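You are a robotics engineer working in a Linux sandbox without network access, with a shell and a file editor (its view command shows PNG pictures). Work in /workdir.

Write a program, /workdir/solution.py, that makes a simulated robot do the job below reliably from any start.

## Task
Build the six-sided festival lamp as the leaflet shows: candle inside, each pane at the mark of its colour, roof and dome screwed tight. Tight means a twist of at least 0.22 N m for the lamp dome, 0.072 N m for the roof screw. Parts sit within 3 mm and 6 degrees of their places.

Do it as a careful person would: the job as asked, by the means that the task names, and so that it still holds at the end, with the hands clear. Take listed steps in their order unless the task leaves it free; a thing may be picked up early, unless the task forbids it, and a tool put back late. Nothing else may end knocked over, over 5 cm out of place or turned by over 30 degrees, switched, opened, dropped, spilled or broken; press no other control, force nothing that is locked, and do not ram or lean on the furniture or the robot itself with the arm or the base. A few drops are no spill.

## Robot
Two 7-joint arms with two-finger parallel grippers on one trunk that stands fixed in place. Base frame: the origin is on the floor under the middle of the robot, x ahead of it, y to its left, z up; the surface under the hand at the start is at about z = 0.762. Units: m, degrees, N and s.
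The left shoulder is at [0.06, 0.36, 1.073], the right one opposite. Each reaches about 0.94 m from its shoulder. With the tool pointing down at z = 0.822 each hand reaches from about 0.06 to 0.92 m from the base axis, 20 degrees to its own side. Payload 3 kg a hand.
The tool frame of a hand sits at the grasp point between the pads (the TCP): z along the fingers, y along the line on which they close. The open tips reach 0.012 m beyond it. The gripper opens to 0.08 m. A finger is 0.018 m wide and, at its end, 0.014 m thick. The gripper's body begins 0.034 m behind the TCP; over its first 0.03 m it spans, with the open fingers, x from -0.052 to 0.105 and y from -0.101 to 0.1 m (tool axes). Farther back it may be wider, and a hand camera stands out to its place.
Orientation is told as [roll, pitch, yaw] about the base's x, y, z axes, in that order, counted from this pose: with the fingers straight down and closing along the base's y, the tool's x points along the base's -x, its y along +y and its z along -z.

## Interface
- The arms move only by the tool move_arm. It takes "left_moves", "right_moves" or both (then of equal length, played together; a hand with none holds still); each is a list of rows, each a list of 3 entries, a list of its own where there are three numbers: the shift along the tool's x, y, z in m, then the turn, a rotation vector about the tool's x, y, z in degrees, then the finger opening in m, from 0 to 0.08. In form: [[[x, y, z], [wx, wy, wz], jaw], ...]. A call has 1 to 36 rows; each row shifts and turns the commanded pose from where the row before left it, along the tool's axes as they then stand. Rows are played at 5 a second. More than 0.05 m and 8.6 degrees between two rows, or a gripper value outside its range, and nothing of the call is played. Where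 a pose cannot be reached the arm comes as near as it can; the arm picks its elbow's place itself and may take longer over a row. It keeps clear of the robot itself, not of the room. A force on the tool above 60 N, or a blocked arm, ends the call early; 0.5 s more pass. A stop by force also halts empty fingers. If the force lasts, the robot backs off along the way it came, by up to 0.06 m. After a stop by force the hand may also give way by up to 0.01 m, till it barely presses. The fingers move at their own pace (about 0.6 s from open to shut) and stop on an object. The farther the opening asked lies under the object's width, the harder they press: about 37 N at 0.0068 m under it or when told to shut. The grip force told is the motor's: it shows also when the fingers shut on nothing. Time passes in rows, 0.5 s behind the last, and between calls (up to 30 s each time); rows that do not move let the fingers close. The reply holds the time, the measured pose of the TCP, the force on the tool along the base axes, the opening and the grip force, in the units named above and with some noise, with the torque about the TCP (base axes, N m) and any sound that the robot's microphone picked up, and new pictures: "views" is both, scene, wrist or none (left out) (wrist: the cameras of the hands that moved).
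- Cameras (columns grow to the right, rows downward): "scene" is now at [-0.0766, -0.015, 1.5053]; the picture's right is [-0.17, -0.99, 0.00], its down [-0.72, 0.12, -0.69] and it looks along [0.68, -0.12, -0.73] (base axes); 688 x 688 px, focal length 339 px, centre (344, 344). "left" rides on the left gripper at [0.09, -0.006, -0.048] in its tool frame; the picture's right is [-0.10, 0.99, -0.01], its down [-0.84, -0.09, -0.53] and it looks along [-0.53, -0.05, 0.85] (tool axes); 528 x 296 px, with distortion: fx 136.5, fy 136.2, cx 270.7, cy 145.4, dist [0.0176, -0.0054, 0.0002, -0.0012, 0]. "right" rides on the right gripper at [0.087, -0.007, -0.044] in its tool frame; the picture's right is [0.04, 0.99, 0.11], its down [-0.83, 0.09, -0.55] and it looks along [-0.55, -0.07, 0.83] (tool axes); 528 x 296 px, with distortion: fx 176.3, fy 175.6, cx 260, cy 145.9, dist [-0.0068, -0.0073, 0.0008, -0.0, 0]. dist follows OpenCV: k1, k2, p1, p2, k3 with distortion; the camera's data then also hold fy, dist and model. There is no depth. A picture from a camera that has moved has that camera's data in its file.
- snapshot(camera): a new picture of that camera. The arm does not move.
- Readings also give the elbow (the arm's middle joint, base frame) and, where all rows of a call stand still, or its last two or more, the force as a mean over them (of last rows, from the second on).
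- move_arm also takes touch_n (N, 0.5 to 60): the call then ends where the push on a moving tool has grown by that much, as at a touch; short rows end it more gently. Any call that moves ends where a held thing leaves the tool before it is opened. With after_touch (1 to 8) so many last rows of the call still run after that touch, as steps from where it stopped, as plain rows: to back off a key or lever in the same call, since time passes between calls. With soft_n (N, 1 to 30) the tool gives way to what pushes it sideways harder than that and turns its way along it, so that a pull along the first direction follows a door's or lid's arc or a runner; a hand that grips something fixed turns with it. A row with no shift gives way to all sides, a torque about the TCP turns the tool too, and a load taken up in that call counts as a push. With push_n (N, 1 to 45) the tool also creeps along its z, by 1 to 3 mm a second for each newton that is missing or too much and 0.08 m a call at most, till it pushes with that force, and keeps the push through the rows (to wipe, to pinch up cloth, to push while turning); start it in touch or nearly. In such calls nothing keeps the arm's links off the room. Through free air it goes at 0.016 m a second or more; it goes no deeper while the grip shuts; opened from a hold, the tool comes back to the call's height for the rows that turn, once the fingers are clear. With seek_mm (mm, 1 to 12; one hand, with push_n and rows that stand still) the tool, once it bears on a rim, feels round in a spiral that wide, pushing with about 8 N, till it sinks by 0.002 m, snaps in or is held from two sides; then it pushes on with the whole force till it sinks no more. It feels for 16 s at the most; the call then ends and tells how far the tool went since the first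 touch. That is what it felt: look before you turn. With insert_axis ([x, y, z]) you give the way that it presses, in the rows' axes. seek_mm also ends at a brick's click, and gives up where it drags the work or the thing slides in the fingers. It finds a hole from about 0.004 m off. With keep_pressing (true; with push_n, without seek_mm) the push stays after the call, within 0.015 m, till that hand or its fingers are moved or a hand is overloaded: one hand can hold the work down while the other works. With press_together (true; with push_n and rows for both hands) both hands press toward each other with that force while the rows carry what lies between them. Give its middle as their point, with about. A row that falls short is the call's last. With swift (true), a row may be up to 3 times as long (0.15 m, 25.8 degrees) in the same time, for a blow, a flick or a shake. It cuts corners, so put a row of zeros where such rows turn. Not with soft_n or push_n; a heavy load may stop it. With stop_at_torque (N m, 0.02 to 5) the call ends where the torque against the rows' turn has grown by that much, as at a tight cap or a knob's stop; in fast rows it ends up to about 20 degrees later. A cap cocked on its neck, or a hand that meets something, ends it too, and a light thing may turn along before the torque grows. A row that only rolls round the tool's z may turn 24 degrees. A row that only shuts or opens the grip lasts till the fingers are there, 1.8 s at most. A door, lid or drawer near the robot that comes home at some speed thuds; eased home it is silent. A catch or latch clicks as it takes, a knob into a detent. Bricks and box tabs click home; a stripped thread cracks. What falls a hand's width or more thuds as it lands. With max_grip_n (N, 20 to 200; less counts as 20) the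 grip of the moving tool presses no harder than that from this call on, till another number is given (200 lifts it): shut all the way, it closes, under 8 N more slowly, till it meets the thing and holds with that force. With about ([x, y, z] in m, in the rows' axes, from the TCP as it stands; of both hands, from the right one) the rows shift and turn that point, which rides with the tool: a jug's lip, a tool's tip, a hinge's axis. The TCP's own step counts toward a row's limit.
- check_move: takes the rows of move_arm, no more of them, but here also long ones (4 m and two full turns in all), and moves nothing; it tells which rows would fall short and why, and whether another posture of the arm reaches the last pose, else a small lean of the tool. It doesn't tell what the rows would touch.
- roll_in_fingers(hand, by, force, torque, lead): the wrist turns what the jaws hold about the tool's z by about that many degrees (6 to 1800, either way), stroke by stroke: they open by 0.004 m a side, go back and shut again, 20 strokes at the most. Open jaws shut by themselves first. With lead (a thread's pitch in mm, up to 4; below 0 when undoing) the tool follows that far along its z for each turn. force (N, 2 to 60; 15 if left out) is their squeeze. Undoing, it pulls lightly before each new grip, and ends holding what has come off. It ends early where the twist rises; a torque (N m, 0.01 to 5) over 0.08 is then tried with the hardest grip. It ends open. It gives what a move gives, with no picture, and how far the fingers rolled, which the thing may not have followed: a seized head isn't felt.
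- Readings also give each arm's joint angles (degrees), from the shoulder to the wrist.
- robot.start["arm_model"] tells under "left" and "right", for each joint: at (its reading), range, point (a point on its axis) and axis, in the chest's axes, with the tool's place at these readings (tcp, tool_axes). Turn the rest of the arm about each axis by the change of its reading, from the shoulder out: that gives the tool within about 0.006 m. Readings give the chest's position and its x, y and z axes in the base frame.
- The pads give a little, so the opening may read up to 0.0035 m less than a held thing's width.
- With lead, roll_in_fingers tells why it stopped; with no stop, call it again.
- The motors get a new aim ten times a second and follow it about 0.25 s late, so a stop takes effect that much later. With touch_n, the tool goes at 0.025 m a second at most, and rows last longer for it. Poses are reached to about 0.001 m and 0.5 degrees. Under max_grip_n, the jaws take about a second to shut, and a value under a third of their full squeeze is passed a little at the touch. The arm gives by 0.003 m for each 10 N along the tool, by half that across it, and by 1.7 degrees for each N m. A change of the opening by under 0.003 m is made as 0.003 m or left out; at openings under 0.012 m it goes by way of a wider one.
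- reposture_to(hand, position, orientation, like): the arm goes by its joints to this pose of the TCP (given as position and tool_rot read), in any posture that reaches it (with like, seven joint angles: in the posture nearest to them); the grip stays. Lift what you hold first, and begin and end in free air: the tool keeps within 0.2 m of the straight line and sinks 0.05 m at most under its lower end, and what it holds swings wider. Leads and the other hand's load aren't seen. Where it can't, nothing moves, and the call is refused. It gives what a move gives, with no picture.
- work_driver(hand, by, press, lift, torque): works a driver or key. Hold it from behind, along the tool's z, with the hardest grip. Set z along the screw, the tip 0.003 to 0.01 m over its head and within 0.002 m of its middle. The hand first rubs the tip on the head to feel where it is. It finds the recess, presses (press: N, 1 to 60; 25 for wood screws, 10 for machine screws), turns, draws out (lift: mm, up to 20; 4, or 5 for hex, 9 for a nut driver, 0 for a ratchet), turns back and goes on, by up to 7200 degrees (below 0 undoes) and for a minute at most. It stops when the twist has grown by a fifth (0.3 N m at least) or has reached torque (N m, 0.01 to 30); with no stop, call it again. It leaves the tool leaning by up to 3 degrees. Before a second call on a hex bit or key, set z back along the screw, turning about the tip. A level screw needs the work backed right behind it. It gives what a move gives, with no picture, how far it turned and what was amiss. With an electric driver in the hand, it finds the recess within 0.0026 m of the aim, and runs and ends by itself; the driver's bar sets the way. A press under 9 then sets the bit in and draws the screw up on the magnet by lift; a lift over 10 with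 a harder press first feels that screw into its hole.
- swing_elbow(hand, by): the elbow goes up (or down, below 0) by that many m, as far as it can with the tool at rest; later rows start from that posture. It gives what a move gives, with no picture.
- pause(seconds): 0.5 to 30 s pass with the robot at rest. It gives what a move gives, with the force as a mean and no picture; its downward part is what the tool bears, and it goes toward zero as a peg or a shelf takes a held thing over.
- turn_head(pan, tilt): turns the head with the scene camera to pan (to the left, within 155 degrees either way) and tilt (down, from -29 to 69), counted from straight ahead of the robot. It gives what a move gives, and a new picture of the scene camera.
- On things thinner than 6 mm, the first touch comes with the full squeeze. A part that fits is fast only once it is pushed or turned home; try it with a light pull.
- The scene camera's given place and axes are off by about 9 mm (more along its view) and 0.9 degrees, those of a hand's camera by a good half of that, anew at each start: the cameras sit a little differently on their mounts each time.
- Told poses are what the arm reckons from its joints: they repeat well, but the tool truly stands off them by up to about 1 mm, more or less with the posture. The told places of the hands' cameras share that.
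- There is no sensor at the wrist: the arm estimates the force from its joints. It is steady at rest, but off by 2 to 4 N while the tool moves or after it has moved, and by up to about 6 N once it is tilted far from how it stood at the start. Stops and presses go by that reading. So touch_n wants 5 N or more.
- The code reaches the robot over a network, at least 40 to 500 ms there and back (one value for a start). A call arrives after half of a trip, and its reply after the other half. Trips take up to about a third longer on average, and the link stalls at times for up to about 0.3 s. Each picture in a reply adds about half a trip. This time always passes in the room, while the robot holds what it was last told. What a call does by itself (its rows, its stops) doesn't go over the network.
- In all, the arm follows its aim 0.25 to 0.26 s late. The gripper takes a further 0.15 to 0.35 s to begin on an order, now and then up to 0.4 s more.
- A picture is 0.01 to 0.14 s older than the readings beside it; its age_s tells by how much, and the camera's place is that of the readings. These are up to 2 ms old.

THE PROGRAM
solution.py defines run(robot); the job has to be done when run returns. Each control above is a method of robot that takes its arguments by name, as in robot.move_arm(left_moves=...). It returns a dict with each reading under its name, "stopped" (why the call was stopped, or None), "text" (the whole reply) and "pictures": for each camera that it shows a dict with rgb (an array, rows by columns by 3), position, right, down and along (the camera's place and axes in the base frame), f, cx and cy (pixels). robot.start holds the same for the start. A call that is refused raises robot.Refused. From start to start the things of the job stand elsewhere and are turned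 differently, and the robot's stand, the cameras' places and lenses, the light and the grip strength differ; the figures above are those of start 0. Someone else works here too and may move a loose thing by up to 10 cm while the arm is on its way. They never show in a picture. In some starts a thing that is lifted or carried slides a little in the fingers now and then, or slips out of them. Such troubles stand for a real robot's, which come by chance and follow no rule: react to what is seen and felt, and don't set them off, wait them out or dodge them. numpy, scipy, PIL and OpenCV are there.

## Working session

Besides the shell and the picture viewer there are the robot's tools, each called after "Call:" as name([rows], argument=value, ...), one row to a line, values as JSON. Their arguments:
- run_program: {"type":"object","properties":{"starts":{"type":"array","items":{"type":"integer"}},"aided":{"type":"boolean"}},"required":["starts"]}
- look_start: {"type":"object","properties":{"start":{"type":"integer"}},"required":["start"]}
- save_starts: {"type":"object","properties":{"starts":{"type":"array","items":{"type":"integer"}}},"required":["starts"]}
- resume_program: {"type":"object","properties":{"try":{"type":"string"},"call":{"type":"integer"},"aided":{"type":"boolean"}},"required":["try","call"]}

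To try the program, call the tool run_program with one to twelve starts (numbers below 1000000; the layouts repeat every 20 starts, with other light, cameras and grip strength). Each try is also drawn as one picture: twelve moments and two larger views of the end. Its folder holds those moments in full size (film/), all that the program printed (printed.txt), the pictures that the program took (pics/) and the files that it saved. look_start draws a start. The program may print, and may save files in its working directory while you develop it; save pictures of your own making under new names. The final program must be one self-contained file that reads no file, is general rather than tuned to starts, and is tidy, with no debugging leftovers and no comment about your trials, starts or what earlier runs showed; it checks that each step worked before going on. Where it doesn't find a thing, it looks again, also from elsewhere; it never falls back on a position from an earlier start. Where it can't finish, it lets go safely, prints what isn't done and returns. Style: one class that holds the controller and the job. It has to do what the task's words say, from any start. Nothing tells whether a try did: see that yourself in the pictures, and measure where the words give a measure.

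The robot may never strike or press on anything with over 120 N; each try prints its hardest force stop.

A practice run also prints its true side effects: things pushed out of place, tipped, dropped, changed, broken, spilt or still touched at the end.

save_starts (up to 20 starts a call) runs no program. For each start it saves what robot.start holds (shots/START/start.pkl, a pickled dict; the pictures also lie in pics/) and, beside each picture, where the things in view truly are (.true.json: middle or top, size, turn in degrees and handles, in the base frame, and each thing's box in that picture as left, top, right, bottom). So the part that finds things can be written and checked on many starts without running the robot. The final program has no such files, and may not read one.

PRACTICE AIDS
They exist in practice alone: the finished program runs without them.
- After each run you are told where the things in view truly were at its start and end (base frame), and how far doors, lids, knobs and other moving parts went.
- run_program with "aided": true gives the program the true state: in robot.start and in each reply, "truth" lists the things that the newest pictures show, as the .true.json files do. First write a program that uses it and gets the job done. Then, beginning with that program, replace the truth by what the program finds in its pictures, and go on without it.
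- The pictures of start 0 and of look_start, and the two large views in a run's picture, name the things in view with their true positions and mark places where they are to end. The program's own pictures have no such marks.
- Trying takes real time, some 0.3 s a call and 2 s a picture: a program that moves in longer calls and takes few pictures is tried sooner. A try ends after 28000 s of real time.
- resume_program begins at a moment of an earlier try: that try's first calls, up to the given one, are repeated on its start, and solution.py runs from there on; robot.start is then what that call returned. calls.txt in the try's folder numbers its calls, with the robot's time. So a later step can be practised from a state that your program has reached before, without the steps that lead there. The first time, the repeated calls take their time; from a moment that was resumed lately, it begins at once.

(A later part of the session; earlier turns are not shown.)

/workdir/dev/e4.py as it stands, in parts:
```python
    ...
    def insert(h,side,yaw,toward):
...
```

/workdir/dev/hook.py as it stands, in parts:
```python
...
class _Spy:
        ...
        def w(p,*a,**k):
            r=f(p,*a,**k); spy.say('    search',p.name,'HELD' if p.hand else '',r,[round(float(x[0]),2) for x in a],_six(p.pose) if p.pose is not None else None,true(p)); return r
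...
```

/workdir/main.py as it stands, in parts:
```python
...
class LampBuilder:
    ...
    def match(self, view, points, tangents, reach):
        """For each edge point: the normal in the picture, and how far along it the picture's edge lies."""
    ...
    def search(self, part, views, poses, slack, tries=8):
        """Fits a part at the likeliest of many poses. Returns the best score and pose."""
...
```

```bash
cd /workdir && cat src/10_head.py src/30_see.py
```

```text
"""Builds the six-sided festival lamp. Lengths are in mm, angles in degrees, poses 4 x 4 matrices."""
from contextlib import suppress
from itertools import cycle, permutations, product
from operator import itemgetter
from types import SimpleNamespace

import cv2
import numpy as np
from numpy.linalg import inv, norm
from scipy.optimize import linear_sum_assignment
from scipy.spatial import ConvexHull, cKDTree
from scipy.spatial.transform import Rotation


# ---------------------------------------------------------------- geometry

def pose(x=0.0, y=0.0, z=0.0, yaw=0.0, pitch=0.0, roll=0.0):
    result = np.eye(4)
    result[:3, :3] = Rotation.from_euler("xyz", [roll, pitch, yaw], degrees=True).as_matrix()
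    result[:3, 3] = x, y, z
    return result


def turn(vector, about=(0, 0, 0)):
    """The motion that turns by a rotation vector about a point."""
    result = np.eye(4)
    result[:3, :3] = Rotation.from_rotvec(vector, degrees=True).as_matrix()
    result[:3, 3] = about - result[:3, :3] @ about
    return result


def rotvec(place):
    return Rotation.from_matrix(place[:3, :3]).as_rotvec(degrees=True)


def heading(place):
    """A pose's turn about the vertical, read from its y axis."""
    return np.degrees(np.arctan2(-place[0, 1], place[1, 1]))


def lean(place):
    """The angle between a pose's z axis and the vertical."""
    return np.degrees(np.arccos(np.clip(place[2, 2], -1, 1)))


def apart(first, second):
    """The level distance between two poses."""
    return norm((first - second)[:2, 3])


def carry(place, points):
    """Points as a pose, or each of a stack of poses, puts them."""
    points = np.asarray(points, place.dtype)
    shift = place[..., None, :3, 3] if points.ndim > 1 else place[..., :3, 3]
    return points @ np.swapaxes(place[..., :3, :3], -1, -2) + shift


def unit(vectors):
    return vectors / (norm(vectors, axis=-1, keepdims=True) + 1e-9)


def thinned(rows, count):
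    return rows[np.linspace(0, len(rows) - 1, min(count, len(rows))).astype(int)]


def spread_out(origin, xs, ys, zs=(0,), yaws=(0,), rests=(np.eye(4),)):
    """Every resting pose, at every turn and every grid point in the origin's axes."""
    turns = np.array([origin @ pose(yaw=yaw) @ rest for yaw in yaws for rest in rests], np.float32)
    shifts = np.stack(np.meshgrid(xs, ys, zs), -1).reshape(-1, 1, 3) @ origin[:3, :3].T
    poses = np.tile(turns, (len(shifts), 1, 1, 1))
    poses[..., :3, 3] += shifts
    return poses.reshape(-1, 4, 4)


def box(xs, ys, zs):
    return np.array(list(product(xs, ys, zs)), float)


def lathe(*profile, sides=32, start=0.0):
    """The corners of regular polygons about the z axis, one for each (radius, height)."""
    angles = np.radians(start + np.arange(sides) * 360 / sides)
    return np.array([(r * np.cos(a), r * np.sin(a), z) for r, z in profile for a in angles])


def patch(xs, ys, z):
    return box(xs, ys, [z])[[0, 2, 3, 1]]


def shape(solids, marks=(), plain=(), spacing=5.0, core=None):
    """A model of convex solids and flat marks, with points along their edges. Plain solids only hide."""
    edges = []
    for corners in solids:
        hull = ConvexHull(corners)
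        for face, side in product(range(len(hull.simplices)), range(3)):
            other = hull.neighbors[face, side]
            normals = hull.equations[[face, other], :3]
            if other > face and normals[0] @ normals[1] < 0.9999:
                edges.append((*corners[np.delete(hull.simplices[face], side)], *normals))
    for corners in marks:
        normal = unit(np.cross(corners[1] - corners[0], corners[2] - corners[1]))
        edges += [(a, b, normal, normal) for a, b in zip(corners, np.roll(corners, -1, 0))]
    samples = []
    for a, b, first, second in edges:
        count = max(1, int(norm(b - a) / spacing))
        samples += [(a + (b - a) * (k + 1) / (count + 1), unit(b - a), first, second) for k in range(count)]
    points, tangents, first, second = np.swapaxes(samples, 0, 1)
    bodies = [*solids, *plain]
    if core is None:
        core = thinned(solids[0] + 0.35 * (solids[0].mean(0) - solids[0]), 11)
    return SimpleNamespace(
        points=points, tangents=tangents, first=first, second=second, core=core,
        bodies=bodies, corners=np.vstack(bodies), top=np.vstack(bodies)[:, 2].max(),
        sharp=((first * second).sum(1) < 0.8) | (first == second).all(1),
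        planes=[np.unique(ConvexHull(corners).equations.round(5), axis=0) for corners in bodies],
        balls=[(corners.mean(0), norm(corners - corners.mean(0), axis=1).max()) for corners in bodies])


class LampBuilder:
    def __init__(self, robot):
        self.robot = robot
        self.cameras = {}
        self.openings = dict.fromkeys(SIDE, 80)
        self.board = None
        self.marks = []
        self.empty = list(PANE_ORDER)
        self.misses = []
        round_slack = (8, 8, 0.7, 0.1, 0.1, 0.1)
        self.frame = thing("frame", FRAME, "dark", turns=range(-24, 25, 8), seat=pose(), least=0.48)
        self.candle = thing("candle", CANDLE, "pale", grid=4, slack=round_slack,
                            height=75.5, shifts=(0, -4), opening=56, width=37.5, force=25,
                            falls=[(90, 0)], holds=[across(pose(z=height)) for height in (15, 28)])
        self.panes = [thing(tone + " pane", PANE, tone, grid=4, turns=range(0, 180, 10), slack=(6, 6, 1, 2.5, 2.5, 10),
                            height=94, grasps=(0, 180), opening=22, width=4, nudges=cycle(NUDGES),
                            falls=[(90, 0), (78, 0), (60, 0), (40, 0), (20, 0), (86, 20), (86, -20)],
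                            holds=[across(end @ pose(z=height), tilt) for end in (pose(), pose(z=PANE.top, pitch=180))
                                   for height in (32, 42, 22, 52, 12) for tilt in (0, 13, -13, 26)])
                      for tone in 2 * ("red", "yellow", "blue")]
        self.roof = thing("roof", ROOF, "wood", grid=6, turns=range(0, 60, 6), guises=(60, 120),
                          height=24.5, opening=40, width=15.6, bulk=90)
        self.screws = [thing("screw", SCREW, "steel", grid=1.5, levels=(0, 9), guises=range(24, 360, 24),
                             slack=round_slack, least=0.44, distance=150,
                             height=19, shifts=(0, 4, -4, 7.5, -7.5), opening=15, width=7.7, force=25, least_room=-1,
                             falls=[(74, 0)], fallen_slack=(3, 3, 0.3, 0.5, 0.5, 10),
                             holds=[across(pose(z=11, pitch=180), -16) @ pose(7.5, 0, 2)])
                       for _ in SCREW_POSTS]
        self.dome = thing("dome", DOME, "brass", turns=(0, 15), least=0.38,
                          height=55, opening=45, width=25.8, bulk=40)
        self.driver = thing("screwdriver", DRIVER, "green", turns=range(0, 180, 15), levels=[6], guises=[90], least=0.4,
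                            slack=(8, 8, 1, 1.5, 1.5, 10),
                            height=198, grasps=(90, 270), opening=70, width=42.2, force=200)
        self.block = thing("tool block", BLOCK, "wood", turns=range(0, 180, 10))
        self.holder = thing("screw holder", HOLDER, "russet", grid=4, turns=range(0, 180, 15))
        self.stands = [thing("pane stand", STAND, "russet", grid=3, least=0.5) for _ in self.panes]
        self.parts = [self.frame, self.driver, self.block, self.candle, self.roof, self.dome, self.holder,
                      *self.panes, *self.screws, *self.stands]
        self.note(robot.start)

    # ------------------------------------------------------------ pictures

    def note(self, reply):
        """Takes in a reply's readings and pictures."""
        self.reply = reply
        self.views = [self.view(name, picture) for name, picture in (reply.get("pictures") or {}).items()]
        return reply

    def tool(self, hand):
        roll, pitch, yaw = self.reply[hand + "_tool_rot"]
        return pose(*np.multiply(self.reply[hand + "_position"], 1000), yaw, pitch, roll) @ DOWN

    def view(self, name, picture):
        told = pose(*np.multiply(picture["position"], 1000))
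        told[:3, :3] = Rotation.from_matrix(np.c_[picture["right"], picture["down"], picture["along"]]).as_matrix()
        if name not in self.cameras:
            mount = inv(self.tool(name)) @ told if name in SIDE else np.eye(4)
            self.cameras[name] = SimpleNamespace(told=mount, mount=mount, error=np.zeros(6), white=np.ones(3))
        camera = self.cameras[name]
        image = cv2.GaussianBlur(np.asarray(picture["rgb"], np.float32), (0, 0), 0.6)
        slopes = [cv2.Scharr(image, -1, *order, scale=1 / 32) for order in ((1, 0), (0, 1))]
        return SimpleNamespace(
            name=name, camera=camera, tool=told @ inv(camera.told), image=image, slopes=slopes, maps={},
            sparkle=abs(cv2.cornerMinEigenVal(image.mean(2), 3)) + 1e-6,
            grain=np.percentile(norm(slopes[0], axis=2), 40), jaw=1000 * self.reply.get(name + "_grip_width", 0),
            lens=np.r_[picture["f"], picture.get("fy", picture["f"]), picture["cx"] - 0.5, picture["cy"] - 0.5,
                       picture.get("dist", np.zeros(5))].tolist())

    @staticmethod
    def project(view, points):
        """The pixels of points, and which of them lie in the picture."""
        x, y, z = np.moveaxis(carry(inv(view.tool @ view.camera.mount).astype(points.dtype), points), -1, 0)
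        x, y = x / np.maximum(z, 1), y / np.maximum(z, 1)
        fx, fy, cx, cy, k1, k2, p1, p2, k3 = view.lens
        r2 = np.minimum(x * x + y * y, 5)
        gain = 1 + r2 * (k1 + r2 * (k2 + r2 * k3))
        u = fx * (x * gain + 2 * p1 * x * y + p2 * (r2 + 2 * x * x)) + cx
        v = fy * (y * gain + 2 * p2 * x * y + p1 * (r2 + 2 * y * y)) + cy
        rows, columns = view.image.shape[:2]
        return np.stack([u, v], -1), (z > 10) & (r2 < 3) & (u > 3) & (u < columns - 4) & (v > 3) & (v < rows - 4)

    @staticmethod
    def sample(image, pixels):
        grid = pixels.reshape(len(pixels), -1, 2).astype(np.float32)
        return cv2.remap(image, grid, None, cv2.INTER_CUBIC).reshape(*pixels.shape[:-1], -1)

    @staticmethod
    def fingers(jaw):
        return [thing("finger", FINGER, "dark", pose=pose(yaw=yaw) @ pose(y=jaw / 2), hand=True) for yaw in (0, 180)]

    @staticmethod
    def seen_at(part, view):
        return view.tool @ part.pose if part.hand else part.pose

    @staticmethod
    def hidden(model, eye, points):
        """Which points a model hides from an eye, all in the model's axes."""
        rays = points - eye
        ways, result = unit(rays), np.zeros(len(points), bool)
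        for planes, (centre, radius) in zip(model.planes, model.balls):
            centre = centre - eye
            near = np.flatnonzero(~result & (centre @ centre - (ways @ centre) ** 2 < radius ** 2))
            if len(near):
                rate = rays[near] @ planes[:, :3].T + 1e-9
                cross = -(planes[:, :3] @ eye + planes[:, 3] + 0.1) / rate
                result[near] = np.where(rate < 0, cross, 0).max(1) < np.where(rate > 0, cross, 1).min(1)
        return result

    def facing(self, model, eye):
        """The numbers of a model's edge points that show as edges from an eye in the model's axes."""
        first, second = (((eye - model.points) * normals).sum(1) > 0 for normals in (model.first, model.second))
        shown = np.flatnonzero((first ^ second) | (first & model.sharp))
        return shown[~self.hidden(model, eye, model.points[shown])]

    def in_sight(self, view, points, without=None):
        """Which points lie in the picture with no known thing before them."""
        clear = self.project(view, points)[1]
        eye = (view.tool @ view.camera.mount)[:3, 3]
        things = [part for part in self.parts
                  if part.pose is not None and part.hand in (None, view.name) and part is not without]
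        for thing in things + self.fingers(view.jaw) * (view.name in SIDE):
            back = inv(self.seen_at(thing, view))
            clear[clear] = ~self.hidden(thing.shape, carry(back, eye), carry(back, points[clear]))
        return clear

    def outline(self, view, part):
        """The points on a part's edges that a view shows, and the edges' directions."""
        model, place = part.shape, self.seen_at(part, view)
        shown = self.facing(model, (inv(place) @ view.tool @ view.camera.mount)[:3, 3])
        shown = shown[self.in_sight(view, carry(place, model.points[shown]), without=part)]
        return carry(place, model.points[shown]), model.tangents[shown] @ place[:3, :3].T

    def match(self, view, points, tangents, reach):
        """For each edge point: the normal in the picture, and how far along it the picture's edge lies."""
        pixels = self.project(view, points)[0]
        along = unit(self.project(view, points + 0.1 * tangents)[0] - pixels)
        normals = along[:, ::-1] * [1, -1]
        steps = np.arange(-np.ceil(reach) - 0.5, np.ceil(reach) + 0.6, 0.5)
        line = pixels[:, None] + steps[:, None] * normals[:, None]
        slopes = np.stack([self.sample(slope, line) for slope in view.slopes], -1)
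        across = norm(np.einsum("nscd,nd->nsc", slopes, normals), axis=2)
        aslant = norm(np.einsum("nscd,nd->nsc", slopes, along), axis=2)[:, 1:-1]
        before, here, after = across[:, :-2], across[:, 1:-1], across[:, 2:]
        peaks = (here > before) & (here >= after) & (here > 1.7 * aslant) & (here > 2.5 * view.grain)
        best = np.arange(len(points)), (peaks * np.sqrt(here) * np.exp(-(steps[1:-1] / reach) ** 2)).argmax(1)
        bend = np.minimum(before[best] - 2 * here[best] + after[best], -1e-6)
        offsets = steps[best[1] + 1] + 0.25 * (before[best] - after[best]) / bend
        return pixels, normals, np.where(peaks[best], offsets, 1e3), here[best] / view.grain

    def equations(self, view, part, pivot, reach):
        """How a part's edges move in a view with its pose and the camera's errors, and how far they should."""
        points, tangents = self.outline(view, part)
        if not len(points):
            return np.zeros((0, 12)), np.zeros(0), np.zeros(0)
        pixels, normals, offsets, contrast = self.match(view, points, tangents, reach)
        push = np.stack([((self.project(view, points + step)[0] - pixels) * normals).sum(1)
                         for step in 0.01 * np.eye(3)], 1) / 0.01
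        in_tool, push_in_tool = carry(inv(view.tool), points), push @ view.tool[:3, :3]
        if part.hand:
            points, push = in_tool, push_in_tool
        rates = np.c_[push, np.radians(np.cross(points - pivot, push)), -push_in_tool,
                      -np.radians(np.cross(in_tool - view.camera.mount[:3, 3], push_in_tool))]
        crowd = cKDTree(np.c_[pixels, 3 * abs(normals)])
        weights = contrast ** 2 / (contrast ** 2 + 25) / crowd.query_ball_point(crowd.data, 2.0, return_length=True)
        return rates, offsets, weights

    @staticmethod
    def remount(camera, error):
        camera.error = error
        camera.mount = pose(*error[:3]) @ turn(error[3:], camera.told[:3, 3]) @ camera.told

    def fit(self, part, views, slack, reach=3.0, camera=None):
        """Lays a part's edges on the pictures' edges, within the slack of its six freedoms.

        With a camera, that camera's mount is fitted too. Returns the share of edges found.
        """
        start = part.pose
        pivot = np.zeros(3) if part.hand else start[:3, 3]
        spread = np.r_[slack, CAMERA_SLACK if camera else np.full(6, 1e-6)]
        state = np.r_[np.zeros(6), camera.error if camera else np.zeros(6)]
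        for reach in np.r_[np.geomspace(reach, 1.5, int(3 + reach)), 1.5, 1.5]:
            found = [self.equations(view, part, pivot + state[:3], reach) for view in views]
            score = np.mean(np.r_[[0] * 8, abs(np.concatenate([offsets for _, offsets, _ in found])) < 0.9])
            if camera:
                for view in views:
                    for finger in self.fingers(view.jaw):
                        rates, offsets, weights = self.equations(view, finger, 0, 2 * reach)
                        found.append((rates * (np.arange(12) >= 6) / 2, offsets / 2, weights / 2))
            rates, offsets, weights = map(np.concatenate, zip(*found))
            step = np.zeros(12)
            for _ in range(4):
                trust = 4 * weights * (offsets < 100) / (1 + (3 * (offsets - rates @ step) / reach) ** 2) ** 1.5
                step = np.linalg.solve(rates.T * trust @ rates + np.diag(spread ** -2.0),
                                       rates.T * trust @ offsets - state / spread ** 2)
            state = state + step
            part.pose = pose(*state[:3]) @ turn(state[3:6], pivot) @ start
            if camera:
                self.remount(camera, state[6:])
        return score
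```

```bash
cd /workdir && cat src/35_find.py src/50_move.py src/60_look.py
```

```text
    # ------------------------------------------------------------ finding things

    @staticmethod
    def tone_map(view, tone):
        """Which pixels of a view have a tone. Steel is told by a sparkle that, unlike a hole, isn't only dark."""
        if tone not in view.maps and tone == "steel":
            specks = view.image[..., 2] - cv2.medianBlur(np.uint8(view.image[..., 2]), 11)
            bright = 4 * cv2.dilate(specks, np.ones((7, 7))) > cv2.dilate(-specks, np.ones((7, 7)))
            view.maps[tone] = bright * view.sparkle > 9 * view.grain ** 2
        if tone not in view.maps:
            hsv = cv2.cvtColor(view.image / view.camera.white.astype(np.float32), cv2.COLOR_RGB2HSV)
            hsv[..., 0] = (hsv[..., 0] + 60) % 360 - 60
            hsv[..., 2] /= np.median(hsv[..., 2])
            view.maps[tone] = ((hsv >= TONES[tone][0]) & (hsv <= TONES[tone][1])).all(2)
        return view.maps[tone]

    @staticmethod
    def edge_map(view):
        """For each of eight directions, each pixel's distance from the nearest edge that runs that way."""
        if "edges" not in view.maps:
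            channel = np.hypot(*view.slopes).argmax(2)[..., None]
            dx, dy = (np.take_along_axis(slope, channel, 2)[..., 0] * 50 / view.grain for slope in view.slopes)
            edges = cv2.Canny(dx.astype(np.int16), dy.astype(np.int16), 110, 190, L2gradient=True) > 0
            way = np.arctan2(dx, -dy) * 8 / np.pi
            view.maps["edges"] = np.array([
                cv2.distanceTransform(np.uint8(~edges | (abs((way - k + 4) % 8 - 4) > 1)), cv2.DIST_L2, 3)
                for k in range(8)])
        return view.maps["edges"]

    def pixels_of(self, view, points):
        pixels, inside = self.project(view, points)
        columns, rows = np.moveaxis(np.where(inside[..., None], pixels + 0.5, 0).astype(np.int32), -1, 0)
        return pixels, rows, columns, inside

    def tone_score(self, part, views, poses):
        """For each pose: the share of the part's core that has its tone."""
        hits = count = 0
        for view in views:
            places = np.float32(view.tool @ poses if part.hand else poses)
            _, rows, columns, inside = self.pixels_of(view, carry(places, part.shape.core))
            if len(poses) == 1:
                inside = self.in_sight(view, carry(places[0], part.shape.core), without=part)[None]
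            hits = hits + (self.tone_map(view, part.tone)[rows, columns] & inside).sum(1)
            count = count + inside.sum(1)
        return hits / (count + 2)

    def edge_score(self, part, views, poses, blur):
        """For each pose: how well the part's outline lies, within a blur in mm, on edges of its direction."""
        hits, count = np.zeros((2, len(poses)))
        for view in views:
            places = np.float32(view.tool @ poses if part.hand else poses)
            eyes = np.einsum("nji,nj->ni", places[:, :3, :3], (view.tool @ view.camera.mount - places)[:, :3, 3])
            aspects = np.round(3 * unit(eyes - part.shape.core.mean(0))) @ [1, 7, 49]
            for aspect in np.unique(aspects):
                group = np.flatnonzero(aspects == aspect)
                shown = thinned(self.facing(part.shape, eyes[group].mean(0)), 48)
                points, tangents = part.shape.points[shown], part.shape.tangents[shown]
                for some in np.array_split(group, 1 + len(group) // 5000):
                    pixels, rows, columns, inside = self.pixels_of(view, carry(places[some], points))
                    along = self.project(view, carry(places[some], points + tangents))[0] - pixels
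                    way = np.round(np.arctan2(along[..., 1], along[..., 0]) * (8 / np.pi)).astype(np.int32)
                    width = 1 + blur * view.lens[0] / norm(eyes[some], axis=1)[:, None]
                    close = [np.exp(-(self.edge_map(view)[(way + k) % 8, rows, columns] / width) ** 2) for k in (0, 4)]
                    hits[some] += ((close[0] - close[1] / 2) * inside).sum(1)
                    count[some] += inside.sum(1)
        return hits / (count + 15)

    def sparkle_score(self, part, views):
        """How well a part's silhouette covers a patch that sparkles. Steel mirrors, so its outline is faint."""
        total = count = 0
        for view in views:
            shown = self.in_sight(view, carry(part.pose, part.shape.core), without=part).sum()
            if shown:
                cover = np.zeros(view.image.shape[:2], np.uint8)
                for corners in part.shape.bodies:
                    outline = cv2.convexHull(np.int32(16 * self.project(view, carry(part.pose, corners))[0]))
                    cv2.fillConvexPoly(cover, outline, 255, cv2.LINE_AA, shift=4)
                near = cv2.dilate(cover, np.ones((13, 13))) > 0
                sparkle = view.sparkle[near]
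                seen, meant = sparkle / (sparkle + sparkle.mean()), cv2.GaussianBlur(cover, (0, 0), 1)[near]
                total += shown * unit(seen - seen.mean()) @ unit(meant - meant.mean())
                count += shown
        return total / (count + 1)

    def off_holder(self, part, poses):
        """For each pose: how far a part's axis keeps beside the screw holder. Over it, that is below zero."""
        ends = carry(inv(self.holder.pose) @ poses, box([0], [0], (0, part.shape.top)))
        return (abs(ends) - HOLDER.corners.max(0))[..., :2].max(-1).min(-1)

    def possible(self, part, poses):
        """Which poses of a part don't run into a known one of its kind. A screw is on the holder or clear of it."""
        taken = [carry(twin.pose, part.shape.core)[:, :2] for twin in self.parts
                 if twin.name == part.name and twin is not part and twin.pose is not None]
        gaps, _ = cKDTree(np.reshape(taken, (-1, 2))).query(carry(poses, part.shape.core)[..., :2])
        result = gaps.min(-1) > 2.5 * part.grid
        if part.shape is SCREW and not part.hand:
            beside = self.off_holder(part, poses)
            result &= np.where(abs(poses[..., 2, 3] - self.board[2, 3] - STAND_TOP) < 12, beside < 7, beside > -2)
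        return result

    def rate(self, part, views, place, slack):
        """Fits a part from a first guess, without keeping the result. Returns its score and pose."""
        known, part.pose = part.pose, place.astype(float)
        score = self.fit(part, views, slack)
        if not part.hand:
            if part.tone == "steel":
                score = (score + self.sparkle_score(part, views)) / 2
            score *= min(1, 0.4 + self.tone_score(part, views, part.pose[None])[0])
        place, part.pose = part.pose, known
        return score * self.possible(part, place), place

    def search(self, part, views, poses, slack, tries=8):
        """Fits a part at the likeliest of many poses. Returns the best score and pose."""
        tones = np.concatenate([self.tone_score(part, views, some) for some in np.array_split(poses, 8)])
        keep = tones >= 0.55 * tones.max()
        poses, results = poses[keep], []
        scores = self.edge_score(part, views, poses, 0.6 * part.grid) * (1 + tones[keep]) * self.possible(part, poses)
        middles = carry(poses, part.shape.core.mean(0))
        for _ in range(tries):
            best = scores.argmax()
            scores[norm(middles - middles[best], axis=1) < 1.8 * part.grid] = -np.inf
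            results.append(self.rate(part, views, poses[best], slack))
        _, place = max(results, key=itemgetter(0))
        if part.seat is None and not part.hand:
            middle = carry(place, (0, 0, 0.6 * part.shape.top))
            results += [self.rate(part, views, turn((0, 0, yaw), middle) @ place, slack) for yaw in (0, *part.guises)]
        return max(results, key=itemgetter(0))

    @staticmethod
    def accept(part, *found, head_start=1.15):
        """Takes the better of one or two scores and poses, if it is good enough. The first has a head start."""
        good = [(score * favour, place) for (score, place), favour in zip(found, (head_start, 1)) if score > part.least]
        if good:
            part.pose = max(good, key=itemgetter(0))[1]
        return bool(good)

    # ------------------------------------------------------------ moving

    def jaw(self, hand):
        return 1000 * self.reply[hand + "_grip_width"]

    def held(self, hand):
        return [part for part in self.parts if part.hand == hand]

    def where(self, part):
        return self.tool(part.hand) @ part.pose if part.hand else part.pose

    def call(self, control, **arguments):
        """Works one of the robot's controls and makes sure that what was held still is."""
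        self.note(getattr(self.robot, control)(**arguments))
        for part in self.parts:
            if part.hand and self.jaw(part.hand) < 1.5:
                part.spot, part.pose, part.hand = self.where(part), None, None
                raise RuntimeError(f"the {part.name} slipped out of the fingers")
        return self.reply["stopped"]

    def rest(self, hand, rows=1, **options):
        return self.call("move_arm", **{hand + "_moves": [[[0] * 3, [0] * 3, self.openings[hand] / 1000]] * rows},
                         **options)

    def grip(self, hand, opening, **options):
        self.openings[hand] = opening
        self.rest(hand, **options)

    def move(self, hand, *places, stride=45.0, **options):
        """Takes the tool through poses along straight lines. Returns whether a touch ended the move."""
        rows, here = [], self.tool(hand)
        for place in places:
            shift, spin = (place - here)[:3, 3], rotvec(inv(here) @ place)
            count = int(max(norm(shift) / stride, norm(spin) / 8.4)) + 1
            rows += [[(shift @ (here @ turn(spin * k / count))[:3, :3] / count / 1000).tolist(),
                      (spin / count).tolist(), self.openings[hand] / 1000] for k in range(count)]
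            here = place
        for first in range(0, len(rows), 36):
            stopped = self.call("move_arm", **{hand + "_moves": rows[first:first + 36]}, **options)
            if stopped and "touch_n" not in options:
                raise RuntimeError(f"the {hand} arm was stopped: {stopped}")
            if stopped:
                return True
        return False

    def lift(self, hand, height, **options):
        return self.move(hand, pose(z=height) @ self.tool(hand), **options)

    def settle(self, hand, place, point=(0, 0, 0)):
        """Goes to a pose, and corrects until a point that rides with the tool is where it should be."""
        self.move(hand, place, stride=15)
        for _ in range(3):
            miss = carry(place, point) - carry(self.tool(hand), point)
            if norm(miss * (1, 1, 0.3)) < 0.5:
                return
            if norm(miss) > 8:
                raise RuntimeError(f"the {hand} hand falls short")
            self.move(hand, pose(*0.7 * miss) @ self.tool(hand))

    def room(self, hand, places, without=()):
        """For each tool pose: the free room about the hand and its load, as a multiple of what they need."""
        half = self.openings[hand] / 2
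        spans = [((-10.5, -half - 15), (10.5, half + 15, 12), 4), ((-9.5, -half - 26), (9.5, half + 26, -8), 4),
                 (PALM[0, :2], PALM[-1], 12)]
        for part in self.held(hand):
            corners = carry(part.pose, part.shape.corners)
            spans.append((corners.min(0)[:2], corners.max(0), 6))
        things = [carry(part.pose, np.r_[part.shape.corners, part.shape.points]) for part in self.parts
                  if part.pose is not None and not part.hand and not any(part is other for other in without)]
        points = carry(inv(places), np.vstack([carry(self.board, LEAFLET), *things]))
        above = (carry(places, PALM)[..., 2].min(1) - self.board[2, 3] - STAND_TOP) / 12
        return np.min([above] + [np.maximum((low - points[..., :2]).max(2), (points - high).max(2)).min(1) / need
                                 for low, high, need in spans], axis=0)

    def winding(self, hand, place):
        """How far the wrist would be turned from the middle of its range at a tool pose."""
        wrist = SIDE[hand] * (self.reply[hand + "_joint angles"][6] - WRIST_MIDDLE)
        return (wrist + heading(place) - heading(self.tool(hand)) + 180) % 360 - 180

    @staticmethod
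    def stretch(hand, place):
        """How far the sixth joint is from the shoulder at a tool pose."""
        x, y, z = carry(inv(place), SHOULDER * (1, SIDE[hand], 1))
        return np.hypot(np.hypot(x, y) - WRIST_ASIDE, z + WRIST_BEHIND)

    def within_reach(self, hand, place):
        """A tool pose, shifted level toward the shoulder or away from it as far as the arm's length asks."""
        inward, stretch = unit((SHOULDER * (1, SIDE[hand], 1) - place[:3, 3])[:2]), self.stretch(hand, place)
        return pose(*1.1 * (stretch - np.clip(stretch, LEAST_STRETCH, FULL_STRETCH)) * inward) @ place

    def route(self, hand, place):
        """The way to a pose: up, across above all that stands in between, and down. A wide swing is made upright."""
        here = self.tool(hand)
        shift, swing = (place - here)[:2, 3], self.winding(hand, place) - self.winding(hand, here)
        leans = np.array([rotvec(pose(yaw=-heading(end)) @ end @ DOWN) for end in (here, place)])
        height = max(here[2, 3], place[2, 3], self.board[2, 3] + (POST_TOP + 30) * (norm(shift) > 100))
        level = [pose(*here[:2, 3] + share * shift, height, heading(here) + share * swing)
                 @ turn(np.power((1 - share, share), 1 + (swing / 90) ** 2) @ leans) @ DOWN
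                 for share in np.linspace(0, 1, 31)]
        for rise in range(0, 400, 10):
            way = np.array([self.within_reach(hand, pose(z=rise) @ step) for step in level])
            if self.room(hand, way).min() > 2:
                break
        return [*way[::5 if norm(leans) > 20 else 15], place]

    def travel(self, hand, place):
        """Goes to a pose by the route; where there is little room, it feels its way down."""
        way = self.route(hand, place)
        if self.room(hand, place[None])[0] > 1.5:
            self.move(hand, *way)
        else:
            self.move(hand, *way[:-1])
            if self.move(hand, place, stride=4, touch_n=7):
                self.move(hand, way[-2], stride=10)
                raise RuntimeError(f"something is in the {hand} hand's way")
        if norm(carry(self.tool(hand) - place, PALM), axis=1).max() > 25:
            raise RuntimeError(f"the {hand} hand doesn't get there")

    def reachable(self, hand, place):
        way = [self.tool(hand), *self.route(hand, place)]
        rows = [[(step[:3, 3] / 1000).tolist(), rotvec(step).tolist(), self.openings[hand] / 1000]
                for step in inv(way[:-1]) @ way[1:]]
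        return "fall short" not in self.robot.check_move(**{hand + "_moves": rows})["text"]

    def merits(self, hand, places, without=(), enough=1):
        """Rates tool poses by the room about them, by how easy they are on the arm, and by earlier misses."""
        strains = [(self.winding(hand, place) / 200) ** 4
                   + (max(0, self.stretch(hand, place) - EASY_STRETCH) + lean(place @ DOWN)) / 200
                   + sum(abs(carry(place - miss, PALM)).max() < 15 for miss in self.misses) / 2 for place in places]
        return np.minimum(self.room(hand, places, without), enough) - strains

    def choose(self, hand, places, without=(), bias=0.0):
        """Of tool poses that would all do, the number of the best one in reach."""
        for best in np.argsort(-self.merits(hand, places, without) - bias)[:16]:
            if self.reachable(hand, places[best]):
                return best
        raise RuntimeError(f"the {hand} hand doesn't reach")

    def wound(self, hand):
        """How far an upper arm has turned from its easy posture."""
        return abs(self.reply[hand + "_joint angles"][2])

    def park(self, hand):
        """Takes a hand up and out to its side, and its arm to an easy posture if a way there is found."""
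        place = pose(594, 668 * SIDE[hand], 1164, -20 * SIDE[hand]) @ DOWN
        if norm((place - self.tool(hand))[:3, 3]) > 50:
            self.travel(hand, place)
        with suppress(self.robot.Refused):
            if self.wound(hand) > 30:
                self.call("swing_elbow", hand=hand, by=0.2)
                self.call("reposture_to", hand=hand, position=(place[:3, 3] / 1000).tolist(),
                          orientation=[0, 0, -20 * SIDE[hand]], like=PARKED_JOINTS)

    def make_way(self, hand):
        """Parks the other hand, and this one too if its arm has wound itself up."""
        self.park(OTHER[hand])
        if self.wound(hand) > 85:
            self.park(hand)

    # ------------------------------------------------------------ looking about

    def picture(self, hand):
        self.rest(hand, views="wrist")
        return next(view for view in self.views if view.name == hand)

    def picture_from(self, hand, place):
        """A picture from a tool pose, or from as near to it as reach and room allow."""
        while self.room(hand, self.within_reach(hand, place)[None])[0] < 2:
            place = pose(z=10) @ place
        self.travel(hand, self.within_reach(hand, place))
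        return self.picture(hand)

    def picture_beside(self, hand, place):
        """A picture from a little round to the freer side of a tool pose, drawn back to see past the load."""
        back = sum(part.bulk for part in self.held(hand))
        sides = np.array([place @ pose(0, 20 * way, -15, 40 * way) @ pose(-back) for way in (1, -1)])
        return self.picture_from(hand, sides[self.merits(hand, sides, enough=2).argmax()])

    def look_around(self, hand, point, distance, yaws=(0, 80, 160)):
        """Pictures of a point from several sides."""
        places = [pose(yaw=-SIDE[hand] * yaw) @ DOWN for yaw in yaws]
        aim = carry(self.cameras[hand].mount, (0, 0, distance))
        return [self.picture_from(hand, pose(*point - carry(place, aim)) @ place) for place in places]

    def look_at_lamp(self, hand):
        """Pictures of the lamp from several sides, from which the frame is measured anew."""
        self.make_way(hand)
        self.locate(hand, self.frame)
        views = self.look_around(hand, carry(self.frame.pose, (0, 0, 60)), 250, (130, 60, -10))
        self.track(self.frame, views)
        return views

    def scan(self, part, views, spot, reach, fallen=False):
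        """Searches pictures for a part that stands, or lies, within reach of a spot. Returns a score and pose."""
        steps = np.arange(-reach, reach + 1, part.grid * (1.6 if fallen else 1))
        origin = pose(*spot[:2, 3], self.board[2, 3], heading(self.board))
        if part.seat is not None:
            poses = spread_out(origin, steps, steps, [0], self.frame.turns, [part.seat])
        elif fallen:
            rests = [toppled(part.shape, *angles) for angles in part.falls]
            poses = spread_out(origin, steps, steps, 2 * np.array(part.levels), range(0, 360, 12), rests)
        else:
            poses = spread_out(origin, steps, steps, part.levels, part.turns)
        spots = carry(inv(self.board), poses[:, :3, 3])[:, :2]
        poses[(abs(spots - BOARD_MIDDLE) > BOARD_HALF).any(1), 2, 3] -= BOARD_THICKNESS
        if part.shape is SCREW:
            poses[norm(spots, axis=1) < 80, 2, 3] += ROOF_SEAT + 10 if fallen else POST_TOP - 1
        before_leaflet = spots[:, 0] < max(LEAFLET[0, 0], spots[:, 0].min() + 10)
        return self.search(part, views, poses[before_leaflet], part.fallen_slack if fallen else part.slack)

    def locate(self, hand, part):
        """If a part's place isn't known, looks around where it was last, then from other places over the board.

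        It has to show from two sides, and what is doubtful gets a closer look.
        """
        def ground(spot):
            on_roof = self.roof.seat is not None and apart(spot, self.board) < 80
            return np.r_[spot[:2, 3], self.board[2, 3] + 20 + ROOF_SEAT * on_roof]

        def guesses(views, spot, reach):
            found = [self.scan(part, views, spot, reach, fallen) for fallen in sorted({False, bool(part.falls)})]
            return [(score * (sum(self.tone_score(part, [view], place[None])[0] > 0.1 for view in views) > 1), place)
                    for score, place in found]

        if part.pose is not None:
            return
        spots = [self.board @ pose(x, y) for x in (-130, 40) for y in range(-360, 361, 180)]
        for spot in [part.spot] + sorted(spots, key=lambda spot: apart(spot, part.spot))[:4]:
            self.make_way(hand)
            far = self.look_around(hand, ground(spot), part.distance)
            found = guesses(far, spot, 80 + part.distance / 4)
            for score, place in sorted(found, key=itemgetter(0), reverse=True):
                if -0.13 < score - part.least < 0.17:
                    middle = place @ pose(z=part.shape.top / 2)
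                    close = self.look_around(hand, ground(middle), 0.65 * part.distance, (120, 40, -40))
                    found = guesses(far + close, middle, 10 * part.grid)
                if self.accept(part, *found, head_start=1 if part.shape is SCREW else 1.15):
                    return
        raise RuntimeError(f"the {part.name} is nowhere to be seen")

    def track(self, part, views):
        """Measures a part anew, where it stood or else nearby. What is built goes along with its part."""
        fallen = lean(part.pose) > 12
        slack = BUILT_SLACK if part.seat is not None else part.fallen_slack if fallen else part.slack
        stayed, here = self.rate(part, views, part.pose, slack)
        moved, there = self.scan(part, views, part.pose, 110, fallen)
        in_the_air = (part.pose - self.board)[2, 3] > 200
        moved -= 0.1 * (apart(there, part.pose) > 2.5 * part.grid) + in_the_air
        found = self.accept(part, (1.15 * stayed, here), (moved, there), head_start=1)
        if found and part.seat is None:
            found = self.rate(part, views[-1:], part.pose, BUILT_SLACK)[0] > 0.7 * part.least
        if not found:
            part.spot, part.pose = part.pose, None
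            raise RuntimeError(f"the {part.name} isn't where it was seen")
        if part.seat is not None:
            lamp = part.pose @ inv(part.seat)
            for other in self.built():
                other.pose = lamp @ other.seat

    def gauge(self, part, views):
        """Measures how a part sits in the fingers: as it was taken, or slid down and turned between the pads."""
        pivot = 0, 0, np.clip(carry(part.pose, part.shape.corners)[:, 2].min(), 0, 10)
        slides = spread_out(pose(), [0], [0], part.grid * np.arange(-2, 9) / 2,
                            rests=[turn((0, tilt, 0), pivot) for tilt in range(-24, 25, 2)])
        # A thin part is seen end-on, so its distance from the camera is best left as it was taken.
        slack = 0.1 if self.jaw(part.hand) < 10 else 1.5, 0.4, 1.5, 0.4, 1, 1.5
        stayed, slid = self.rate(part, views, part.pose, slack), self.search(part, views, slides @ part.pose, slack, 3)
        self.accept(part, slid if slid[0] > stayed[0] * (1.35 if part.shape is SCREW else 1.15) else stayed)

    def built(self):
        return [part for part in self.parts if part.seat is not None]

    def find_frame(self):
        """Finds the frame roughly with the head camera; between looks, the hands get out of the way."""
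        poses = spread_out(pose(), np.arange(350, 800, 6), np.arange(-350, 300, 6), np.arange(670, 900, 30),
                           self.frame.turns)
        for pan in (0, -15, 15, None):
            views = [view for view in self.views if view.name == "scene"]
            if views and self.accept(self.frame, self.search(self.frame, views, poses, (30, 30, 30, 0.1, 0.1, 8), 16)):
                self.board = self.frame.pose
                return
            if pan is not None:
                for hand in SIDE:
                    self.move(hand, pose(450, 430 * SIDE[hand], max(1150, self.tool(hand)[2, 3])) @ DOWN)
                self.call("turn_head", pan=pan, tilt=47)
        raise RuntimeError("the frame is nowhere to be seen")

    def calibrate(self, hand, close, far):
        """Finds how a hand's camera sits and its colour cast from the fingers, then refines both it and the frame."""
        camera = self.cameras[hand]
        shifts = spread_out(pose(), *[np.arange(-20, 21, 2.0)] * 3)
        scores = sum(self.edge_score(finger, [view], shifts @ finger.pose, 0.7)
                     + 0.3 * self.tone_score(finger, [view], shifts @ finger.pose)
                     for view in close + far for finger in self.fingers(view.jaw))
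        self.remount(camera, np.r_[-shifts[scores.argmax(), :3, 3], 0, 0, 0])
        poses = spread_out(self.frame.pose, *[np.arange(-44, 45, 4)] * 3, range(-8, 9, 4))
        self.frame.pose = poses[self.edge_score(self.frame, close, poses, 3).argmax()].astype(float)
        for views in (close, close, close + far):
            score = self.fit(self.frame, views, (20, 20, 20, 0.05, 0.05, 5), camera=camera)
        if score < self.frame.least:
            raise RuntimeError(f"the {hand} camera doesn't see the frame well")
        self.board = self.frame.pose
        backs = [carry(view.tool @ finger.pose, box([9], [11.5], (-2, 1, 4)))
                 for view in close for finger in self.fingers(view.jaw)]
        grey = np.median(np.vstack([self.sample(view.image, self.project(view, points)[0])
                                    for view, points in zip(np.repeat(close, 2), backs)]), axis=0)
        camera.white = grey / grey.mean()

    def read_marks(self, views):
        """The colour of the mark at each side of the frame."""
        tones = [pane.tone for pane in self.panes]
        votes = np.zeros((6, 6))
        for view, (number, side) in product(views, enumerate(SIDES)):
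            points = carry(self.frame.pose @ side, box((68, 71), range(-12, 13, 6), [BASE_TOP]))
            _, rows, columns, _ = self.pixels_of(view, points[self.in_sight(view, points + (0, 0, 1))])
            votes[number] += [self.tone_map(view, tone)[rows, columns].sum() for tone in tones]
        sides, choices = linear_sum_assignment(-votes)
        if (votes[sides, choices] < np.maximum(votes.max(1) / 2, 3)).any():
            raise RuntimeError("the marks' colours are unclear")
        return [tones[choice] for choice in choices]

    def survey(self):
        """Finds the frame, its marks and the loose parts, and sets up the hands' cameras."""
        self.find_frame()
        loose = {"right": [self.driver, self.block, self.candle, self.roof, self.dome, self.holder], "left": self.panes}
        of_frame = []
        for hand in SIDE:
            self.make_way(hand)
            self.openings[hand] = 80
            far = self.look_around(hand, carry(self.board, (-20, 220 * SIDE[hand], 50)), 340)
            self.openings[hand] = 40
            close = self.look_around(hand, carry(self.board, (0, 0, 60)), 250, (160, 90, 20, -50))
            self.calibrate(hand, close, far)
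            of_frame += close
            for part in loose[hand]:
                part.spot, part.pose = self.board @ pose(-20, 250 * SIDE[hand]), None
            for part in loose[hand]:
                self.accept(part, self.scan(part, far, part.spot, 190))
                self.locate(hand, part)
        for stand in self.stands:
            self.accept(stand, self.scan(stand, far, self.board @ pose(-20, 250), 160))
        self.marks = self.read_marks(of_frame)
        for screw in self.screws:
            screw.spot = self.holder.pose
```

```bash
cd /workdir && cat > dev/t50.py <<'E'
import pickle,glob,sys,re,numpy as np
sys.path.insert(0,'/workdir')
for d in sorted(glob.glob('/workdir/runs/05[27]_*')+glob.glob('/workdir/runs/04[38]_*')):
    try: L=open(d+'/log.txt').read().split('\n')
    except: continue
    out=[]; fz=None; dz=None
    for l in L:
        m=re.search(r'search frame .*?\] \[([^\]]*)\]',l)
        if m: fz=float(m.group(1).split(',')[2])
        m=re.search(r'search screwdriver HELD .*?\] \[([^\]]*)\]',l)
        if m: dz=float(m.group(1).split(',')[2])
        m=re.search(r'search roof .*?\] \[([^\]]*)\]',l)
        if m: rz=float(m.group(1).split(',')[2])
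        m=re.match(r'\d+ t\d+ r drive_screw \[([^\]]*)\].* w[\d.]+ (.*)',l)
        if m: out.append(f"{float(m.group(1).split(',')[2])-dz-fz:.1f}(d{dz:.0f} r{rz-fz:.1f}) "+(re.search(r'(\d+) degrees',m.group(2)) or [0,'?'])[1]+('T' if 'twist' in m.group(2) else '-'))
    print(d.split('/')[-1],out)
E
python dev/t50.py; grep -h " r drive_screw \[" runs/057_start135/log.txt | cut -c1-450
```

```text
043_start40 ['126.9(d198 r115.8) ?T', '126.8(d198 r115.8) ?T']
043_start44 ['127.6(d198 r115.7) ?T', '127.3(d198 r116.0) ?T']
043_start45 ['127.5(d197 r115.9) ?T', '127.7(d197 r116.0) ?T']
043_start46 ['127.1(d198 r116.0) ?T', '127.4(d198 r116.1) ?T']
043_start47 ['127.3(d198 r116.1) ?T', '127.2(d198 r116.1) ?T']
043_start50 ['127.6(d198 r116.0) ?T', '127.5(d198 r116.3) ?T']
043_start52 ['127.8(d197 r116.1) ?T', '127.7(d197 r116.3) ?T']
043_start53 ['127.2(d198 r116.0) ?T', '127.3(d198 r116.2) ?T']
043_start55 []
043_start56 ['126.7(d198 r116.0) ?T', '127.0(d198 r116.1) ?T']
043_start57 []
043_start58 ['127.2(d198 r115.8) ?T', '127.3(d198 r116.0) ?T']
048_start61 ['127.7(d198 r115.9) ?T', '127.6(d198 r116.2) ?T']
048_start62 ['127.7(d198 r116.3) ?T', '127.9(d198 r116.6) ?T']
048_start63 ['126.6(d198 r115.7) ?T', '126.8(d198 r115.7) ?T']
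048_start66 ['127.2(d198 r116.0) ?T', '126.9(d198 r116.1) ?T']
048_start67 ['128.0(d196 r116.0) ?T', '128.1(d196 r116.2) ?T']
048_start68 []
048_start69 ['127.3(d197 r116.0) ?T', '127.5(d197 r116.2) ?T']
048_start74 ['126.8(d199 r115.8) ?T', '127.0(d199 r115.9) ?T']
048_start75 ['126.5(d198 r115.2) ?T', '126.5(d198 r115.3) ?T']
048_start77 ['126.6(d198 r115.4) ?T', '126.7(d198 r115.6) ?T']
048_start78 []
048_start79 ['127.2(d198 r116.2) ?T', '127.3(d198 r116.2) ?T']
052_start80 ['127.3(d198 r116.1) ?T', '127.3(d198 r116.2) ?T']
052_start84 ['127.0(d198 r115.7) ?T', '126.8(d198 r115.8) ?T']
052_start85 ['127.4(d198 r115.9) ?T', '127.7(d197 r116.2) ?T']
052_start86 ['127.1(d198 r116.2) ?T', '127.2(d198 r116.2) ?T']
052_start87 ['126.8(d198 r116.0) ?T', '127.3(d198 r116.0) ?T']
052_start90 ['127.5(d198 r116.3) ?T', '127.4(d198 r116.4) ?T']
052_start92 ['127.3(d197 r115.9) ?T', '127.6(d197 r116.0) ?T']
052_start93 ['127.1(d199 r115.9) ?T', '127.1(d199 r116.0) ?T']
052_start95 ['126.6(d198 r115.0) ?T', '126.8(d198 r115.1) ?T']
052_start96 []
052_start97 ['126.8(d198 r115.5) ?T', '126.9(d198 r115.6) ?T']
052_start98 ['127.1(d198 r115.5) ?T', '126.8(d198 r115.5) ?T']
057_start121 []
057_start122 ['126.5(d198 r115.8) ?T', '126.9(d198 r115.9) ?T']
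057_start123 ['127.5(d198 r116.0) ?T', '127.5(d198 r116.1) ?T']
057_start125 []
057_start126 ['126.4(d198 r115.6) ?T', '126.9(d198 r115.7) ?T']
057_start129 ['127.4(d198 r116.1) ?T', '127.4(d198 r116.3) ?T']
057_start130 ['128.0(d197 r115.8) ?T', '128.0(d197 r116.1) ?T']
057_start134 ['127.0(d198 r115.7) ?T', '127.2(d198 r115.8) ?T']
057_start135 ['128.5(d196 r115.8) ?T', '128.4(d196 r116.0) ?T', '128.3(d196 r116.1) ?T']
057_start136 ['127.3(d198 r116.0) ?T', '127.2(d198 r116.0) ?T']
057_start138 ['127.1(d198 r115.6) ?T', '127.1(d198 r115.7) ?T']
057_start139 ['126.5(d198 r116.0) ?T', '126.7(d198 r116.1) ?T']
400 t861 r drive_screw [472.7, 99.9, 1049.4] [-0.3, 0.7, 66.5] F [0.1, 0.2, -6.4] Mz -0.12 w41.8  heard: click | turned: 0.0 | stopped: the twist has grown
408 t892 r drive_screw [469.9, 99.0, 1049.3] [-0.7, 0.2, 96.4] F [0.1, 0.3, -7.9] Mz -0.04 w41.8  heard: click | turned: 0.0 | stopped: the twist has grown
416 t928 r drive_screw [482.5, -32.2, 1049.2] [-0.7, 0.1, 96.5] F [-0.8, 0.4, -6.2] Mz 0.0 w41.8  heard: click | turned: 0.0 | stopped: the twist has grown
```

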